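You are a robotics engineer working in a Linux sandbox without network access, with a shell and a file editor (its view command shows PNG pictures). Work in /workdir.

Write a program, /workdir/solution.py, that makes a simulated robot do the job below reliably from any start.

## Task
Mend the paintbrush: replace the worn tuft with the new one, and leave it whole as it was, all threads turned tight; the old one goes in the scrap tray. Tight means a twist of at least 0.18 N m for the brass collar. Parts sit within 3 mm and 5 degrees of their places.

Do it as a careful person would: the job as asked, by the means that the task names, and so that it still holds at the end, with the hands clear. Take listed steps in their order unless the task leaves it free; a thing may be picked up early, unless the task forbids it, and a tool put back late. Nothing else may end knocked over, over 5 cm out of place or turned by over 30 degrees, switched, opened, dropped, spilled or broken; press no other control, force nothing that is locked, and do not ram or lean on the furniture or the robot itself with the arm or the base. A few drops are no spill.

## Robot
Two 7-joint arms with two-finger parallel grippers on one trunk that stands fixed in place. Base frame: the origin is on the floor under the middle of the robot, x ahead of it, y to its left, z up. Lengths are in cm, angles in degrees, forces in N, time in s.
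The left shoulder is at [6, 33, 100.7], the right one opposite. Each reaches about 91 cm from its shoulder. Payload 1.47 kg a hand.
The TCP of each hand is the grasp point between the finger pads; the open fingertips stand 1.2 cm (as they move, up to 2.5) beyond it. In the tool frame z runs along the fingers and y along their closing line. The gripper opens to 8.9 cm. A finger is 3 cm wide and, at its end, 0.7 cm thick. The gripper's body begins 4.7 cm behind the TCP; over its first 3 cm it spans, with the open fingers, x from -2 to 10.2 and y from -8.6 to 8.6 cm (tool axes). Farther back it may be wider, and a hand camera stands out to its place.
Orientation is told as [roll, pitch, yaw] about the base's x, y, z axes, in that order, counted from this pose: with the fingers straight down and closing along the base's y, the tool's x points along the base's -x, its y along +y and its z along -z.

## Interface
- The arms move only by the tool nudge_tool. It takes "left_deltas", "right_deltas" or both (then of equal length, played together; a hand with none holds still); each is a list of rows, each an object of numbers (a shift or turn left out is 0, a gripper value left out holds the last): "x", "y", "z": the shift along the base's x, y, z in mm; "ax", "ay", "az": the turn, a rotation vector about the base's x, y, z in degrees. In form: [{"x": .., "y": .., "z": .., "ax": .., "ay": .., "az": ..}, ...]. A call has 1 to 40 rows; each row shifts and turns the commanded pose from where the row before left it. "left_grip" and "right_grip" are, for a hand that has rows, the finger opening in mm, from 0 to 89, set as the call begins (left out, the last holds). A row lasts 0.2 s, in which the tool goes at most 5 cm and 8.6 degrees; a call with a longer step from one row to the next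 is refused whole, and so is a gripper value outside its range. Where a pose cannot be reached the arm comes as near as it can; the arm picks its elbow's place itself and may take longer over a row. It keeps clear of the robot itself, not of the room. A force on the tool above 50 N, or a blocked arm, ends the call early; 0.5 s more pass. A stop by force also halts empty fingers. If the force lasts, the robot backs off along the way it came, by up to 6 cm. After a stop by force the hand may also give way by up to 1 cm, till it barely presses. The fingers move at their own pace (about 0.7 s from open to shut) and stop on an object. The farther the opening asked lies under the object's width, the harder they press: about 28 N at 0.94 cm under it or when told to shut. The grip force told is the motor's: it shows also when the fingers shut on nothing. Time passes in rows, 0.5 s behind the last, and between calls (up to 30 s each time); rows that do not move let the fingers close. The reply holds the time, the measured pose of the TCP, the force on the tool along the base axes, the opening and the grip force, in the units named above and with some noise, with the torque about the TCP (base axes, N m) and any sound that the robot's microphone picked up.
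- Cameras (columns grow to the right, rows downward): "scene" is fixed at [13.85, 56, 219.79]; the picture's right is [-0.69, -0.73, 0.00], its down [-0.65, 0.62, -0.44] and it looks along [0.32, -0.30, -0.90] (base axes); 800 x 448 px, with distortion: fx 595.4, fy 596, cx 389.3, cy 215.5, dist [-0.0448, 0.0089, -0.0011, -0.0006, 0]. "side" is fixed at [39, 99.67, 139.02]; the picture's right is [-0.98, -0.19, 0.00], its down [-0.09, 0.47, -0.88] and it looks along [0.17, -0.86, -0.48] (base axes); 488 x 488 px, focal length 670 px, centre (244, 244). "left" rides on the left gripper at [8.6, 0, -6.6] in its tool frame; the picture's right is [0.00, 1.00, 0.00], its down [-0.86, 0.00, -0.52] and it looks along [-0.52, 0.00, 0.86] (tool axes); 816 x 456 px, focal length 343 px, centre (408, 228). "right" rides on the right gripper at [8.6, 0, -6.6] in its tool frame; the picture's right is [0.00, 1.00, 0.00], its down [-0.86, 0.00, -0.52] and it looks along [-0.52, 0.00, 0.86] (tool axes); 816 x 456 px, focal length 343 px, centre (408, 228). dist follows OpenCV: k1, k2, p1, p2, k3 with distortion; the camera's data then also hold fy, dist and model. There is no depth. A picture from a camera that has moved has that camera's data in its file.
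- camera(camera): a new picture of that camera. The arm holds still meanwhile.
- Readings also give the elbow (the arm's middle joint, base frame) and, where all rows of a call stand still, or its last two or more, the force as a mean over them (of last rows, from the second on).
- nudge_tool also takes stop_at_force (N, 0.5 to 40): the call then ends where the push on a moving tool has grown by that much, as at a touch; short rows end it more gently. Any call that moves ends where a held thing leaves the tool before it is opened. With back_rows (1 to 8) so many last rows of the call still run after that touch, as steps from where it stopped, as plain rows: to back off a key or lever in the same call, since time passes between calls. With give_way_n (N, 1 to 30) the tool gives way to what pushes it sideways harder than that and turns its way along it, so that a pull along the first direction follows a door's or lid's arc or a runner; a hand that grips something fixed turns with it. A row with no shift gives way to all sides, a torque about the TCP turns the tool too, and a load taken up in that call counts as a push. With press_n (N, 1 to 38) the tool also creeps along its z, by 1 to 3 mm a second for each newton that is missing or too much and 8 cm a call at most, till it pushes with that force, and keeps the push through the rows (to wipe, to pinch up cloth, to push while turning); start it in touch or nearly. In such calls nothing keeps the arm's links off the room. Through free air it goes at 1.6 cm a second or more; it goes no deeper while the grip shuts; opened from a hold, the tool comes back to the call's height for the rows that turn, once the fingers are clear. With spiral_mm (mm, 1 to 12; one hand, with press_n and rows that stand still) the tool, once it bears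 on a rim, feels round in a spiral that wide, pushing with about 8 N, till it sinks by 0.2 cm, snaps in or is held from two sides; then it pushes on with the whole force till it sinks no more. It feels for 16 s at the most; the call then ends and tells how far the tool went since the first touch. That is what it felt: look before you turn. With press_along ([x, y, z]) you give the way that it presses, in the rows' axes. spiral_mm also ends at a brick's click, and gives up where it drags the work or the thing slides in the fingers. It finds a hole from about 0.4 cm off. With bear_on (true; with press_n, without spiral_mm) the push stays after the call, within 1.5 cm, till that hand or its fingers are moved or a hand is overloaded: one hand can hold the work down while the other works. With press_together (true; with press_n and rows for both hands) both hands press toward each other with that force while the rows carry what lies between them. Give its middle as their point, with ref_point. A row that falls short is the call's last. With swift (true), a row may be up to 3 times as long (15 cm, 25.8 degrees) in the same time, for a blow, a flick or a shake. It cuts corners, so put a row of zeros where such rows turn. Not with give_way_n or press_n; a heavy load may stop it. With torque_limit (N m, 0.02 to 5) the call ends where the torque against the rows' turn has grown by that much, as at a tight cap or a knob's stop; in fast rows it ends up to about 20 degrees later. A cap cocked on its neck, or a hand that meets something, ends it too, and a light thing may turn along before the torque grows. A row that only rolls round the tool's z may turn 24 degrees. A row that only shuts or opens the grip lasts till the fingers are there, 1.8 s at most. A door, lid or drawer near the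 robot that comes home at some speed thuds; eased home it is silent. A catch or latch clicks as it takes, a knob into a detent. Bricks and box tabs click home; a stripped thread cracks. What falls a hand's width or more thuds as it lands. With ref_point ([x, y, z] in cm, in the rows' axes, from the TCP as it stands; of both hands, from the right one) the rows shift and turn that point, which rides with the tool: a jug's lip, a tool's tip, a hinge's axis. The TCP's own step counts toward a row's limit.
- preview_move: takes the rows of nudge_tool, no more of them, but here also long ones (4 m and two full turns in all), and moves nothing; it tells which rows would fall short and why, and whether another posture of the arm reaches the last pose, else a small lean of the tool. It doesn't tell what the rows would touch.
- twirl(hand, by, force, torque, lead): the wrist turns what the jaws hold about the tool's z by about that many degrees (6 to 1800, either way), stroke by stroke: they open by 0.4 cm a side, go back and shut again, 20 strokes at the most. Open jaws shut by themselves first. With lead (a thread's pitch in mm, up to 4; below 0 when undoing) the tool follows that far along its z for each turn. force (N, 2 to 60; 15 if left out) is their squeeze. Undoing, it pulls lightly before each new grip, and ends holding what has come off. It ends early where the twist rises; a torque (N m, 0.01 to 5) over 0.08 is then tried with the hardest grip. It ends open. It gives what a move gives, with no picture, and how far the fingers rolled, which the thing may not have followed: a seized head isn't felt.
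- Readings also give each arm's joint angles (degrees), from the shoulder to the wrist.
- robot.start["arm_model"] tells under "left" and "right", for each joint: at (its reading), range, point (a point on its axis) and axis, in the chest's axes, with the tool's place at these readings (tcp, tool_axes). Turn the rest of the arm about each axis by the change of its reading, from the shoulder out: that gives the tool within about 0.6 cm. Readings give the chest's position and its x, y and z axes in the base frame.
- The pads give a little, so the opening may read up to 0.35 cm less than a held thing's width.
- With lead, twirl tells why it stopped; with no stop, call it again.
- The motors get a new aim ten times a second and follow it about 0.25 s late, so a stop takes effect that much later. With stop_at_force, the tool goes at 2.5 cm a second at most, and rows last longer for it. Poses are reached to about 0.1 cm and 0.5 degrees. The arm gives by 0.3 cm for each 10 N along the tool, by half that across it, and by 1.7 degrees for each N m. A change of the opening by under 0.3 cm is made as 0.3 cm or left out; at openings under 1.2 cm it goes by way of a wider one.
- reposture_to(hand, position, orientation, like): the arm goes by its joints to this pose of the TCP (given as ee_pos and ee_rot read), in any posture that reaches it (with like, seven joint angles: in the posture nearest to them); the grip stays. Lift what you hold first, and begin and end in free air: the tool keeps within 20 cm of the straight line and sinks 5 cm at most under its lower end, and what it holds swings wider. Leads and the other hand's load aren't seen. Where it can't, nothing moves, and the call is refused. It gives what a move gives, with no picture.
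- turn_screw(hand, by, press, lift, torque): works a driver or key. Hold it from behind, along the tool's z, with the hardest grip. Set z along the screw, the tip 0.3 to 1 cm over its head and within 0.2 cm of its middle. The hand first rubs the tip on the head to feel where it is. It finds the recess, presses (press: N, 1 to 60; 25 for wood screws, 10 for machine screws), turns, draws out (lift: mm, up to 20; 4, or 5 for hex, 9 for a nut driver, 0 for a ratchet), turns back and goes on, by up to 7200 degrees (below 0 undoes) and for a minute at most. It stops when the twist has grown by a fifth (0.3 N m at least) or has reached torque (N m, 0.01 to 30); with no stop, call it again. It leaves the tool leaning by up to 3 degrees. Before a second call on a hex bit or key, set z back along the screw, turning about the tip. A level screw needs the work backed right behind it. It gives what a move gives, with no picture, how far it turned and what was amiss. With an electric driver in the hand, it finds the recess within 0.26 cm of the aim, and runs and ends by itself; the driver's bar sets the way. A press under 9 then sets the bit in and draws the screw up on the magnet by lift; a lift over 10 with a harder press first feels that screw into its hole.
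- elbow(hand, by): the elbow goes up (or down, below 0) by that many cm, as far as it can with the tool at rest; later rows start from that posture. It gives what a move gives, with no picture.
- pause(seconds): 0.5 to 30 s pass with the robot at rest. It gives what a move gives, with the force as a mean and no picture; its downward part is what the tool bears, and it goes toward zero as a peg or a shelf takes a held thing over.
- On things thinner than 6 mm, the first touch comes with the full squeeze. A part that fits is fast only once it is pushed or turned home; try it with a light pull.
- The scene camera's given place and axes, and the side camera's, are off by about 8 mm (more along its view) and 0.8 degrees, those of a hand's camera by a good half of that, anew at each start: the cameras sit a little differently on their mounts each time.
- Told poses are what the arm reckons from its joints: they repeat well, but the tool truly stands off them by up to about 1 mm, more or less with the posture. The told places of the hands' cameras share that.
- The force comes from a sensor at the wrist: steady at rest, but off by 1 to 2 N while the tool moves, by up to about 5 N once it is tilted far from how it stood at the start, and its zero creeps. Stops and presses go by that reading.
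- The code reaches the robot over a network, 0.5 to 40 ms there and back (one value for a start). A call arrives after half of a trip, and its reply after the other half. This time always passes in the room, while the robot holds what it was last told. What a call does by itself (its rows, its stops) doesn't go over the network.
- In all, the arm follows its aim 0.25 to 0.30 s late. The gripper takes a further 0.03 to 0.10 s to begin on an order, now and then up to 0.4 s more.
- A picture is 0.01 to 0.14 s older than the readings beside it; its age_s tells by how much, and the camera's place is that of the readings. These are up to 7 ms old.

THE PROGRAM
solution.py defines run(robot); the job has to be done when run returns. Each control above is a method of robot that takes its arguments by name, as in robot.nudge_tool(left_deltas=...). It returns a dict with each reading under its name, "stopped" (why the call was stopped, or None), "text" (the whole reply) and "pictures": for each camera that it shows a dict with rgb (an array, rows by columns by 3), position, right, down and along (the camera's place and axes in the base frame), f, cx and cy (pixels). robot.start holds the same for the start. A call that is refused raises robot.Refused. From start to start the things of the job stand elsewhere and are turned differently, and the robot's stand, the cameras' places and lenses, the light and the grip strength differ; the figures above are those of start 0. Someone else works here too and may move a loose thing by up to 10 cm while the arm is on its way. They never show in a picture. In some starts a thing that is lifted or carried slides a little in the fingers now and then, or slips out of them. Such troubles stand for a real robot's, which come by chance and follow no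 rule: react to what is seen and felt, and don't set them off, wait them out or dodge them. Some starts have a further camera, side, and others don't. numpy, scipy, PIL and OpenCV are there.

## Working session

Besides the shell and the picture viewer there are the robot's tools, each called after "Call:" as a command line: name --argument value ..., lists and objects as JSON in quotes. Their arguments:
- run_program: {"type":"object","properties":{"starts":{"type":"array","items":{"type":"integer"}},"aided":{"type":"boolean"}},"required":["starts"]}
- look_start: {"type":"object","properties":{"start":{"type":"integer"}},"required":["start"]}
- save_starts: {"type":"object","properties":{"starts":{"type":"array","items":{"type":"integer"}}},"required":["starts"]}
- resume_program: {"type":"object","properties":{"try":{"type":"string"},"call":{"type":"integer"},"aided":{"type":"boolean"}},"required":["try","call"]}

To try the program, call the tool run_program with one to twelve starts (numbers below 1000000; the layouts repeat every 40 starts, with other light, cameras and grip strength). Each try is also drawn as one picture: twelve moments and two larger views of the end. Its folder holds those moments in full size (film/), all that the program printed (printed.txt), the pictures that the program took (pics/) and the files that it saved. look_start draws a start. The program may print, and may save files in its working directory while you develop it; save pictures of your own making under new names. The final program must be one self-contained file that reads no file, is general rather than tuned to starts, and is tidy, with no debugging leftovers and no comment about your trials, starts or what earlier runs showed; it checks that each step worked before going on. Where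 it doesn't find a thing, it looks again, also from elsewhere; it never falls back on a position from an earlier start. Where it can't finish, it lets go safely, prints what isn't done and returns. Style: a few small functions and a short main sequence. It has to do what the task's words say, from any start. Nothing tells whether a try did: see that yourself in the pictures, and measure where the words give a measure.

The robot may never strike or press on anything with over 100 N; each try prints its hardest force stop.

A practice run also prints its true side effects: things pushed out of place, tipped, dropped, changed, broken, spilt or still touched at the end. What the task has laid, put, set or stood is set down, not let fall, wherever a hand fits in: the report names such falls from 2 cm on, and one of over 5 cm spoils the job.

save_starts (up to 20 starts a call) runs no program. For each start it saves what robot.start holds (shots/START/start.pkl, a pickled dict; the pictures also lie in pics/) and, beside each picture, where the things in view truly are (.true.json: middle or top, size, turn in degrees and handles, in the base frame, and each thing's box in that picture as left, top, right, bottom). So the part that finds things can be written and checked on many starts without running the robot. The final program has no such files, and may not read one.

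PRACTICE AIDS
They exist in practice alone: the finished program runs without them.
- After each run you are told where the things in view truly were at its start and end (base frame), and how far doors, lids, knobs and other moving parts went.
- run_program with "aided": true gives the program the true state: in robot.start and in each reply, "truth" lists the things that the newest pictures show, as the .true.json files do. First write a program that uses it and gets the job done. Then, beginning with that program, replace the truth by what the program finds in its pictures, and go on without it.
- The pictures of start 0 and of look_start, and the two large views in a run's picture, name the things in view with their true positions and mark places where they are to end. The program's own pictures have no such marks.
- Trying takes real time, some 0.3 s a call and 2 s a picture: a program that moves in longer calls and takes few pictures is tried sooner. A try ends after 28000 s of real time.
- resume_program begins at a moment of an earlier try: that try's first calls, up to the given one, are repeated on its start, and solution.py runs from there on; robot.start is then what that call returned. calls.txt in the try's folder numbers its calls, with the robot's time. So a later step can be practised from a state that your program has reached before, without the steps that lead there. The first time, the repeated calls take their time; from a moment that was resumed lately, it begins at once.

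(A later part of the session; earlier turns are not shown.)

Call:
run_program --starts '[2060,2061,2062,2063,2064,2065,2066,2067,2068,2069]'

```text
start 2060: the program ran to its end; ended at 514 s after 342 calls; force stops 0; side effects: none; picture: runs/058_start2060/film.png
truly, at the start (base frame, cm): new tuft middle [56.6, -20.4, 77.7], turned 69.0 degrees; twine bridle middle [60.0, 1.0, 87.9], turned -90.0 degrees; brass collar middle [60.0, 1.0, 85.8], turned -90.0 degrees; worn tuft middle [60.0, 1.0, 88.2], turned -90.0 degrees; scrap tray top [53.0, 18.3, 74.4], turned -107.0 degrees; paintbrush handle middle [60.0, 1.0, 79.9], turned -90.0 degrees; locking peg middle [64.1, -36.9, 76.5], turned -90.0 degrees; short cane middle [68.7, -32.8, 77.8], turned -90.0 degrees; scrap tray middle [53.0, 18.3, 75.3], turned -107.0 degrees; brush stock middle [51.1, -43.0, 75.1], turned -90.0 degrees; short cane middle [68.7, -36.9, 77.8], turned -90.0 degrees; paintbrush leaflet middle [80.8, -8.1, 87.3], turned -89.0 degrees
truly, at the end (base frame, cm): new tuft middle [60.0, 1.0, 88.2], turned 86.0 degrees; twine bridle middle [59.9, 1.0, 87.9], turned -79.0 degrees; brass collar middle [60.0, 1.0, 85.8], turned 58.0 degrees; worn tuft middle [53.0, 18.5, 78.1], turned -75.0 degrees; scrap tray top [53.0, 18.3, 74.4], turned -107.0 degrees; madder red t-shirt middle [48.2, 50.4, 76.6], its own corners (two of the hem, then the upper outer ends) [[50.0, 49.6, 74.1], [46.6, 55.5, 74.1], [44.4, 59.1, 74.5], [54.8, 43.1, 74.1]], the middle of its top edge [48.2, 61.9, 74.1], 24% lying open; brush stock middle [51.1, -43.0, 75.1], turned -90.0 degrees; locking peg middle [64.1, -45.1, 76.5], turned -90.0 degrees; short cane middle [68.7, -49.2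, 77.8], turned -90.0 degrees; short cane middle [68.7, -45.1, 77.8], turned -90.0 degrees; locking peg middle [64.1, -36.9, 76.5], turned -90.0 degrees; short cane middle [68.7, -41.0, 77.8], turned -90.0 degrees; short cane middle [68.7, -36.9, 77.8], turned -90.0 degrees; short cane middle [68.7, -32.8, 77.8], turned -90.0 degrees; brush yoke middle [52.0, -78.0, 74.5], turned -87.0 degrees; rake brush leaflet middle [84.4, -60.0, 87.3], turned -90.0 degrees
The brush is mended.

start 2061: the program ran to its end; ended at 492 s after 324 calls; force stops 0; side effects: none; picture: runs/058_start2061/film.png
truly, at the start (base frame, cm): new tuft middle [60.0, -9.5, 77.7], turned 74.0 degrees; twine bridle middle [60.0, 1.0, 87.9], turned -90.0 degrees; brass collar middle [60.0, 1.0, 85.8], turned -90.0 degrees; worn tuft middle [60.0, 1.0, 88.2], turned -90.0 degrees; scrap tray top [50.8, 18.4, 74.4], turned -109.0 degrees; paintbrush handle middle [60.0, 1.0, 79.9], turned -90.0 degrees; scrap tray middle [50.8, 18.4, 75.3], turned -109.0 degrees; locking peg middle [64.1, -36.9, 76.5], turned -90.0 degrees; brush stock middle [51.1, -43.0, 75.1], turned -90.0 degrees; short cane middle [68.7, -32.8, 77.8], turned -90.0 degrees; short cane middle [68.7, -36.9, 77.8], turned -90.0 degrees
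truly, at the end (base frame, cm): new tuft middle [60.0, 1.0, 88.2], turned 70.0 degrees; twine bridle middle [60.0, 1.0, 87.9], turned -90.0 degrees; brass collar middle [60.0, 1.0, 85.8], turned 57.0 degrees; worn tuft middle [50.7, 18.3, 78.1], turned -77.0 degrees; madder red t-shirt middle [48.2, 50.4, 76.6], its own corners (two of the hem, then the upper outer ends) [[50.0, 49.7, 74.1], [46.6, 55.5, 74.1], [44.4, 59.1, 74.5], [54.8, 43.1, 74.1]], the middle of its top edge [48.1, 61.9, 74.1], 24% lying open; brush stock middle [51.1, -43.0, 75.1], turned -90.0 degrees; locking peg middle [64.1, -45.1, 76.5], turned -90.0 degrees; short cane middle [68.7, -49.2, 77.8], turned -90.0 degrees; short cane middle [68.7, -45.1, 77.8], turned -90.0 degrees; locking peg middle [64.1, -36.9, 76.5], turned -90.0 degrees; short cane middle [68.7, -41.0, 77.8], turned -90.0 degrees; short cane middle [68.7, -36.9, 77.8], turned -90.0 degrees; short cane middle [68.7, -32.8, 77.8], turned -90.0 degrees; brush yoke middle [52.0, -78.0, 74.5], turned -87.0 degrees; rake brush leaflet middle [84.4, -60.0, 87.3], turned -90.0 degrees; scrap tray middle [50.8, 18.4, 75.3], turned -109.0 degrees
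The brush is mended.

start 2062: the program ran to its end; ended at 494 s after 321 calls; force stops 0; side effects: none; picture: runs/058_start2062/film.png
truly, at the start (base frame, cm): new tuft middle [57.8, -25.0, 77.7], turned 107.0 degrees; twine bridle middle [60.0, 1.0, 87.9], turned -90.0 degrees; brass collar middle [60.0, 1.0, 85.8], turned -90.0 degrees; worn tuft middle [60.0, 1.0, 88.2], turned -90.0 degrees; scrap tray top [57.1, 18.1, 74.4], turned -114.0 degrees; paintbrush handle middle [60.0, 1.0, 79.9], turned -90.0 degrees; scrap tray middle [57.1, 18.1, 75.3], turned -114.0 degrees
truly, at the end (base frame, cm): new tuft middle [60.0, 1.0, 88.2], turned 128.0 degrees; twine bridle middle [60.0, 1.1, 87.9], turned -90.0 degrees; brass collar middle [60.0, 1.0, 85.8], turned 58.0 degrees; worn tuft middle [57.0, 18.2, 78.1], turned -75.0 degrees; scrap tray top [57.1, 18.1, 74.4], turned -114.0 degrees; madder red t-shirt middle [48.2, 50.4, 76.6], its own corners (two of the hem, then the upper outer ends) [[50.0, 49.6, 74.1], [46.6, 55.5, 74.1], [44.4, 59.1, 74.5], [54.8, 43.1, 74.1]], the middle of its top edge [48.2, 61.9, 74.1], 24% lying open; brush stock middle [51.1, -43.0, 75.1], turned -90.0 degrees; locking peg middle [64.1, -45.1, 76.5], turned -90.0 degrees; short cane middle [68.7, -49.2, 77.8], turned -90.0 degrees; short cane middle [68.7, -45.1, 77.8], turned -90.0 degrees; locking peg middle [64.1, -36.9, 76.5], turned -90.0 degrees; short cane middle [68.7, -41.0, 77.8], turned -90.0 degrees; short cane middle [68.7, -36.9, 77.8], turned -90.0 degrees; short cane middle [68.7, -32.8, 77.8], turned -90.0 degrees; brush yoke middle [52.0, -78.0, 74.5], turned -87.0 degrees; rake brush leaflet middle [84.4, -60.0,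 87.3], turned -90.0 degrees
The brush is mended.

start 2063: the program ran to its end; ended at 522 s after 346 calls; force stops 0; side effects: none; picture: runs/058_start2063/film.png
truly, at the start (base frame, cm): new tuft middle [63.9, -18.7, 77.7], turned 132.0 degrees; twine bridle middle [60.0, -9.0, 87.9], turned -90.0 degrees; brass collar middle [60.0, -9.0, 85.8], turned -90.0 degrees; worn tuft middle [60.0, -9.0, 88.2], turned -90.0 degrees; scrap tray top [62.7, 8.9, 74.4], turned -69.0 degrees; paintbrush handle middle [60.0, -9.0, 79.9], turned -90.0 degrees; scrap tray middle [62.7, 8.9, 75.3], turned -69.0 degrees
truly, at the end (base frame, cm): new tuft middle [60.0, -9.0, 88.2], turned -138.0 degrees; twine bridle middle [59.9, -8.9, 87.9], turned -94.0 degrees; brass collar middle [60.0, -9.0, 85.8], turned -95.0 degrees; worn tuft middle [62.8, 9.0, 78.1], turned -78.0 degrees; scrap tray top [62.7, 8.9, 74.4], turned -69.0 degrees; madder red t-shirt middle [48.2, 40.4, 76.6], its own corners (two of the hem, then the upper outer ends) [[50.0, 39.7, 74.1], [46.6, 45.5, 74.1], [44.4, 49.1, 74.5], [54.8, 33.1, 74.1]], the middle of its top edge [48.2, 51.9, 74.1], 24% lying open; brush stock middle [51.1, -53.0, 75.1], turned -90.0 degrees; locking peg middle [64.1, -46.9, 76.5], turned -90.0 degrees; locking peg middle [64.1, -55.1, 76.5], turned -90.0 degrees; short cane middle [68.7, -51.0, 77.8], turned -90.0 degrees; short cane middle [68.7, -46.9, 77.8], turned -90.0 degrees; short cane middle [68.7, -55.1, 77.8], turned -90.0 degrees; short cane middle [68.7, -42.8, 77.8], turned -90.0 degrees; short cane middle [68.7, -59.2, 77.8], turned -90.0 degrees; rake brush leaflet middle [84.4, -70.0, 87.3], turned -90.0 degrees
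Trying again: the twine bridle is not where it was.
The brush is mended.

start 2064: the program ran to its end; ended at 468 s after 305 calls; force stops 0; side effects: none; picture: runs/058_start2064/film.png
truly, at the start (base frame, cm): new tuft middle [56.7, -11.6, 77.7], turned -70.0 degrees; twine bridle middle [60.0, 1.0, 87.9], turned -90.0 degrees; brass collar middle [60.0, 1.0, 85.8], turned -90.0 degrees; worn tuft middle [60.0, 1.0, 88.2], turned -90.0 degrees; scrap tray top [55.3, 13.9, 74.4], turned -59.0 degrees; paintbrush handle middle [60.0, 1.0, 79.9], turned -90.0 degrees; scrap tray middle [55.3, 13.9, 75.3], turned -59.0 degrees
truly, at the end (base frame, cm): new tuft middle [60.0, 1.0, 88.2], turned -63.0 degrees; twine bridle middle [59.9, 1.1, 87.9], turned -90.0 degrees; brass collar middle [60.0, 1.0, 85.8], turned 19.0 degrees; worn tuft middle [55.2, 13.9, 78.1], turned -80.0 degrees; scrap tray top [55.3, 13.9, 74.4], turned -59.0 degrees; madder red t-shirt middle [48.2, 50.4, 76.6], its own corners (two of the hem, then the upper outer ends) [[50.0, 49.7, 74.1], [46.6, 55.5, 74.1], [44.4, 59.1, 74.5], [54.8, 43.1, 74.1]], the middle of its top edge [48.1, 61.9, 74.1], 24% lying open; brush stock middle [51.1, -43.0, 75.1], turned -90.0 degrees; locking peg middle [64.1, -45.1, 76.5], turned -90.0 degrees; short cane middle [68.7, -49.2, 77.8], turned -90.0 degrees; short cane middle [68.7, -45.1, 77.8], turned -90.0 degrees; locking peg middle [64.1, -36.9, 76.5], turned -90.0 degrees; short cane middle [68.7, -41.0, 77.8], turned -90.0 degrees; short cane middle [68.7, -36.9, 77.8], turned -90.0 degrees; short cane middle [68.7, -32.8, 77.8], turned -90.0 degrees; brush yoke middle [52.0, -78.0, 74.5], turned -87.0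 degrees; rake brush leaflet middle [84.4, -60.0, 87.3], turned -90.0 degrees
The brush is mended.

start 2065: the program ran to its end; ended at 519 s after 325 calls; force stops 0; side effects: none; picture: runs/058_start2065/film.png
truly, at the start (base frame, cm): new tuft middle [57.4, 14.3, 77.7], turned -30.0 degrees; twine bridle middle [65.0, 11.0, 87.9], turned -90.0 degrees; brass collar middle [65.0, 11.0, 85.8], turned -90.0 degrees; worn tuft middle [65.0, 11.0, 88.2], turned -90.0 degrees; scrap tray top [57.9, 28.0, 74.4], turned -105.0 degrees; paintbrush handle middle [65.0, 11.0, 79.9], turned -90.0 degrees; scrap tray middle [57.9, 28.0, 75.3], turned -105.0 degrees
truly, at the end (base frame, cm): new tuft middle [65.0, 11.1, 88.2], turned -33.0 degrees; twine bridle middle [64.9, 11.0, 87.9], turned -71.0 degrees; brass collar middle [65.0, 11.0, 85.8], turned 1.0 degrees; worn tuft middle [58.0, 28.0, 78.1], turned -25.0 degrees; scrap tray top [57.9, 28.0, 74.4], turned -105.0 degrees; madder red t-shirt middle [53.2, 60.4, 76.6], its own corners (two of the hem, then the upper outer ends) [[55.0, 59.7, 74.1], [51.6, 65.5, 74.1], [49.4, 69.1, 74.5], [59.8, 53.1, 74.1]], the middle of its top edge [53.1, 71.9, 74.1], 24% lying open; brush stock middle [56.1, -33.0, 75.1], turned -90.0 degrees; brush yoke middle [57.0, -68.0, 74.5], turned -87.0 degrees; locking peg middle [69.1, -35.1, 76.5], turned -90.0 degrees; short cane middle [73.7, -39.2, 77.8], turned -90.0 degrees; scrap tray middle [57.9, 28.0, 75.3], turned -105.0 degrees; short cane middle [73.7, -35.1, 77.8], turned -90.0 degrees; short cane middle [73.7, -31.0, 77.8], turned -90.0 degrees; short cane middle [73.7, -26.9, 77.8], turned -90.0 degrees; rake brush leaflet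 middle [89.4, -50.0, 87.3], turned -90.0 degrees; short cane middle [73.7, -22.8, 77.8], turned -90.0 degrees
Trying again: the brass collar slipped out.
The brush is mended.

start 2066: the program ran to its end; ended at 565 s after 352 calls; force stops 0; side effects: none; picture: runs/058_start2066/film.png
truly, at the start (base frame, cm): new tuft middle [50.9, -8.0, 77.7], turned 85.0 degrees; twine bridle middle [65.0, -9.0, 87.9], turned -90.0 degrees; brass collar middle [65.0, -9.0, 85.8], turned -90.0 degrees; worn tuft middle [65.0, -9.0, 88.2], turned -90.0 degrees; scrap tray top [56.5, 6.4, 74.4], turned -76.0 degrees; scrap tray middle [56.5, 6.4, 75.3], turned -76.0 degrees; paintbrush handle middle [65.0, -9.0, 79.9], turned -90.0 degrees
truly, at the end (base frame, cm): new tuft middle [65.0, -9.0, 88.2], turned 72.0 degrees; twine bridle middle [65.1, -9.0, 87.9], turned -143.0 degrees; brass collar middle [65.0, -9.0, 85.8], turned -98.0 degrees; worn tuft middle [56.4, 6.6, 78.1], turned -73.0 degrees; scrap tray top [56.5, 6.4, 74.4], turned -76.0 degrees; madder red t-shirt middle [53.2, 40.4, 76.6], its own corners (two of the hem, then the upper outer ends) [[55.0, 39.7, 74.1], [51.6, 45.5, 74.1], [49.4, 49.1, 74.5], [59.8, 33.1, 74.1]], the middle of its top edge [53.2, 51.9, 74.1], 24% lying open; brush stock middle [56.1, -53.0, 75.1], turned -90.0 degrees; locking peg middle [69.1, -46.9, 76.5], turned -90.0 degrees; locking peg middle [69.1, -55.1, 76.5], turned -90.0 degrees; short cane middle [73.7, -51.0, 77.8], turned -90.0 degrees; short cane middle [73.7, -46.9, 77.8], turned -90.0 degrees; short cane middle [73.7, -55.1, 77.8], turned -90.0 degrees; short cane middle [73.7, -42.8, 77.8], turned -90.0 degrees; short cane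 middle [73.7, -59.2, 77.8], turned -90.0 degrees
Trying again: the twine bridle slipped out.
The brush is mended.

start 2067: the program ran to its end; ended at 514 s after 333 calls; force stops 0; side effects: none; picture: runs/058_start2067/film.png
truly, at the start (base frame, cm): new tuft middle [49.3, -1.1, 77.7], turned -90.0 degrees; twine bridle middle [60.0, 6.0, 87.9], turned -90.0 degrees; brass collar middle [60.0, 6.0, 85.8], turned -90.0 degrees; worn tuft middle [60.0, 6.0, 88.2], turned -90.0 degrees; scrap tray top [53.0, 22.6, 74.4], turned -76.0 degrees; scrap tray middle [53.0, 22.6, 75.3], turned -76.0 degrees; paintbrush handle middle [60.0, 6.0, 79.9], turned -90.0 degrees
truly, at the end (base frame, cm): new tuft middle [60.0, 6.0, 88.2], turned -81.0 degrees; twine bridle middle [60.0, 6.0, 87.9], turned -67.0 degrees; brass collar middle [60.0, 6.0, 85.8], turned 63.0 degrees; worn tuft middle [52.9, 22.9, 78.1], turned -75.0 degrees; scrap tray top [53.0, 22.6, 74.4], turned -76.0 degrees; madder red t-shirt middle [48.2, 55.4, 76.6], its own corners (two of the hem, then the upper outer ends) [[50.0, 54.6, 74.1], [46.6, 60.5, 74.1], [44.4, 64.1, 74.5], [54.8, 48.1, 74.1]], the middle of its top edge [48.2, 66.9, 74.1], 24% lying open; brush stock middle [51.1, -38.0, 75.1], turned -90.0 degrees; locking peg middle [64.1, -40.1, 76.5], turned -90.0 degrees; short cane middle [68.7, -44.2, 77.8], turned -90.0 degrees; short cane middle [68.7, -40.1, 77.8], turned -90.0 degrees; locking peg middle [64.1, -31.9, 76.5], turned -90.0 degrees; short cane middle [68.7, -36.0, 77.8], turned -90.0 degrees; short cane middle [68.7, -31.9, 77.8], turned -90.0 degrees; brush yoke middle [52.0, -73.0, 74.5], turned -87.0 degrees; short cane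 middle [68.7, -27.8, 77.8], turned -90.0 degrees; scrap tray middle [53.0, 22.6, 75.3], turned -76.0 degrees
Trying again: the twine bridle is not where it was.
The brush is mended.

start 2068: the program ran to its end; ended at 522 s after 338 calls; force stops 0; side effects: none; picture: runs/058_start2068/film.png
truly, at the start (base frame, cm): new tuft middle [57.4, -14.1, 77.7], turned -7.0 degrees; twine bridle middle [60.0, 1.0, 87.9], turned -90.0 degrees; brass collar middle [60.0, 1.0, 85.8], turned -90.0 degrees; worn tuft middle [60.0, 1.0, 88.2], turned -90.0 degrees; scrap tray top [50.3, 16.9, 74.4], turned -106.0 degrees; scrap tray middle [50.3, 16.9, 75.3], turned -106.0 degrees; paintbrush handle middle [60.0, 1.0, 79.9], turned -90.0 degrees
truly, at the end (base frame, cm): new tuft middle [60.0, 1.0, 88.2], turned 4.0 degrees; twine bridle middle [59.9, 1.0, 87.9], turned -90.0 degrees; brass collar middle [60.0, 1.0, 85.8], turned 59.0 degrees; worn tuft middle [50.3, 16.9, 78.1], turned -78.0 degrees; scrap tray top [50.3, 16.9, 74.4], turned -106.0 degrees; madder red t-shirt middle [48.2, 50.4, 76.6], its own corners (two of the hem, then the upper outer ends) [[50.0, 49.6, 74.1], [46.6, 55.5, 74.1], [44.4, 59.1, 74.5], [54.8, 43.1, 74.1]], the middle of its top edge [48.2, 61.9, 74.1], 24% lying open; brush stock middle [51.1, -43.0, 75.1], turned -90.0 degrees; locking peg middle [64.1, -45.1, 76.5], turned -90.0 degrees; short cane middle [68.7, -49.2, 77.8], turned -90.0 degrees; short cane middle [68.7, -45.1, 77.8], turned -90.0 degrees; locking peg middle [64.1, -36.9, 76.5], turned -90.0 degrees; short cane middle [68.7, -41.0, 77.8], turned -90.0 degrees; short cane middle [68.7, -36.9, 77.8], turned -90.0 degrees; short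 cane middle [68.7, -32.8, 77.8], turned -90.0 degrees; brush yoke middle [52.0, -78.0, 74.5], turned -87.0 degrees; rake brush leaflet middle [84.4, -60.0, 87.3], turned -90.0 degrees
Trying again: the clamp ring is not where it was.
The brush is mended.

start 2069: the program ran to its end; ended at 487 s after 323 calls; force stops 0; side effects: none; picture: runs/058_start2069/film.png
truly, at the start (base frame, cm): new tuft middle [62.6, -20.5, 77.7], turned 159.0 degrees; twine bridle middle [60.0, 6.0, 87.9], turned -90.0 degrees; brass collar middle [60.0, 6.0, 85.8], turned -90.0 degrees; worn tuft middle [60.0, 6.0, 88.2], turned -90.0 degrees; scrap tray top [56.4, 21.0, 74.4], turned -103.0 degrees; scrap tray middle [56.4, 21.0, 75.3], turned -103.0 degrees; paintbrush handle middle [60.0, 6.0, 79.9], turned -90.0 degrees
truly, at the end (base frame, cm): new tuft middle [60.0, 6.0, 88.2], turned 174.0 degrees; twine bridle middle [60.0, 6.1, 87.9], turned -91.0 degrees; brass collar middle [60.0, 6.0, 85.8], turned 63.0 degrees; worn tuft middle [56.4, 21.0, 78.1], turned -77.0 degrees; scrap tray top [56.4, 21.0, 74.4], turned -103.0 degrees; madder red t-shirt middle [48.2, 55.4, 76.6], its own corners (two of the hem, then the upper outer ends) [[50.0, 54.7, 74.1], [46.6, 60.5, 74.1], [44.4, 64.1, 74.5], [54.8, 48.1, 74.1]], the middle of its top edge [48.1, 66.9, 74.1], 24% lying open; brush stock middle [51.1, -38.0, 75.1], turned -90.0 degrees; locking peg middle [64.1, -40.1, 76.5], turned -90.0 degrees; short cane middle [68.7, -44.2, 77.8], turned -90.0 degrees; short cane middle [68.7, -40.1, 77.8], turned -90.0 degrees; locking peg middle [64.1, -31.9, 76.5], turned -90.0 degrees; short cane middle [68.7, -36.0, 77.8], turned -90.0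 degrees; short cane middle [68.7, -31.9, 77.8], turned -90.0 degrees; brush yoke middle [52.0, -73.0, 74.5], turned -87.0 degrees; short cane middle [68.7, -27.8, 77.8], turned -90.0 degrees; rake brush leaflet middle [84.4, -55.0, 87.3], turned -90.0 degrees
The brush is mended.
```

```bash
cd /workdir && cat sheet040.py | head -20; python - <<'EOF'
import glob,cv2,numpy as np
ims=[]
for r in sorted(glob.glob('/workdir/runs/058_*')):
    f=sorted(glob.glob(r+'/pics/*left.png')+glob.glob(r+'/pics/*right.png'))[-1]
    im=cv2.rotate(cv2.imread(f),cv2.ROTATE_180)[60:400,208:608].copy()
    cv2.putText(im,r[-4:],(5,25),0,0.8,(0,255,0),2); ims.append(im)
cv2.imwrite('/workdir/s058last.png',np.vstack([np.hstack(ims[:5]),np.hstack(ims[5:])]))
EOF
```

```text
import sys,glob,os
from PIL import Image, ImageDraw
def sheet(files,out,w=408,h=228,cols=4):
    rows=(len(files)+cols-1)//cols
    im=Image.new('RGB',(cols*w,rows*h))
    for i,f in enumerate(files):
        p=Image.open(f).convert('RGB').resize((w,h))
        ImageDraw.Draw(p).text((4,4),f.split('/')[1][-9:]+' '+os.path.basename(f),fill=(255,0,0))
        im.paste(p,((i%cols)*w,(i//cols)*h))
    im.save(out)
if __name__=='__main__':
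    fs=[f for f in sorted(glob.glob('runs/040_start2017/pics/*.png')) if 225<=int(os.path.basename(f)[:3])<=290]
    print(len(fs))
    sheet(fs[:20],'s2017.png')
    last=[sorted(glob.glob(d+'/pics/*.png'))[-1] for d in sorted(glob.glob('runs/040_*'))]
    sheet(last,'s040last.png',w=544,h=304,cols=3)
```

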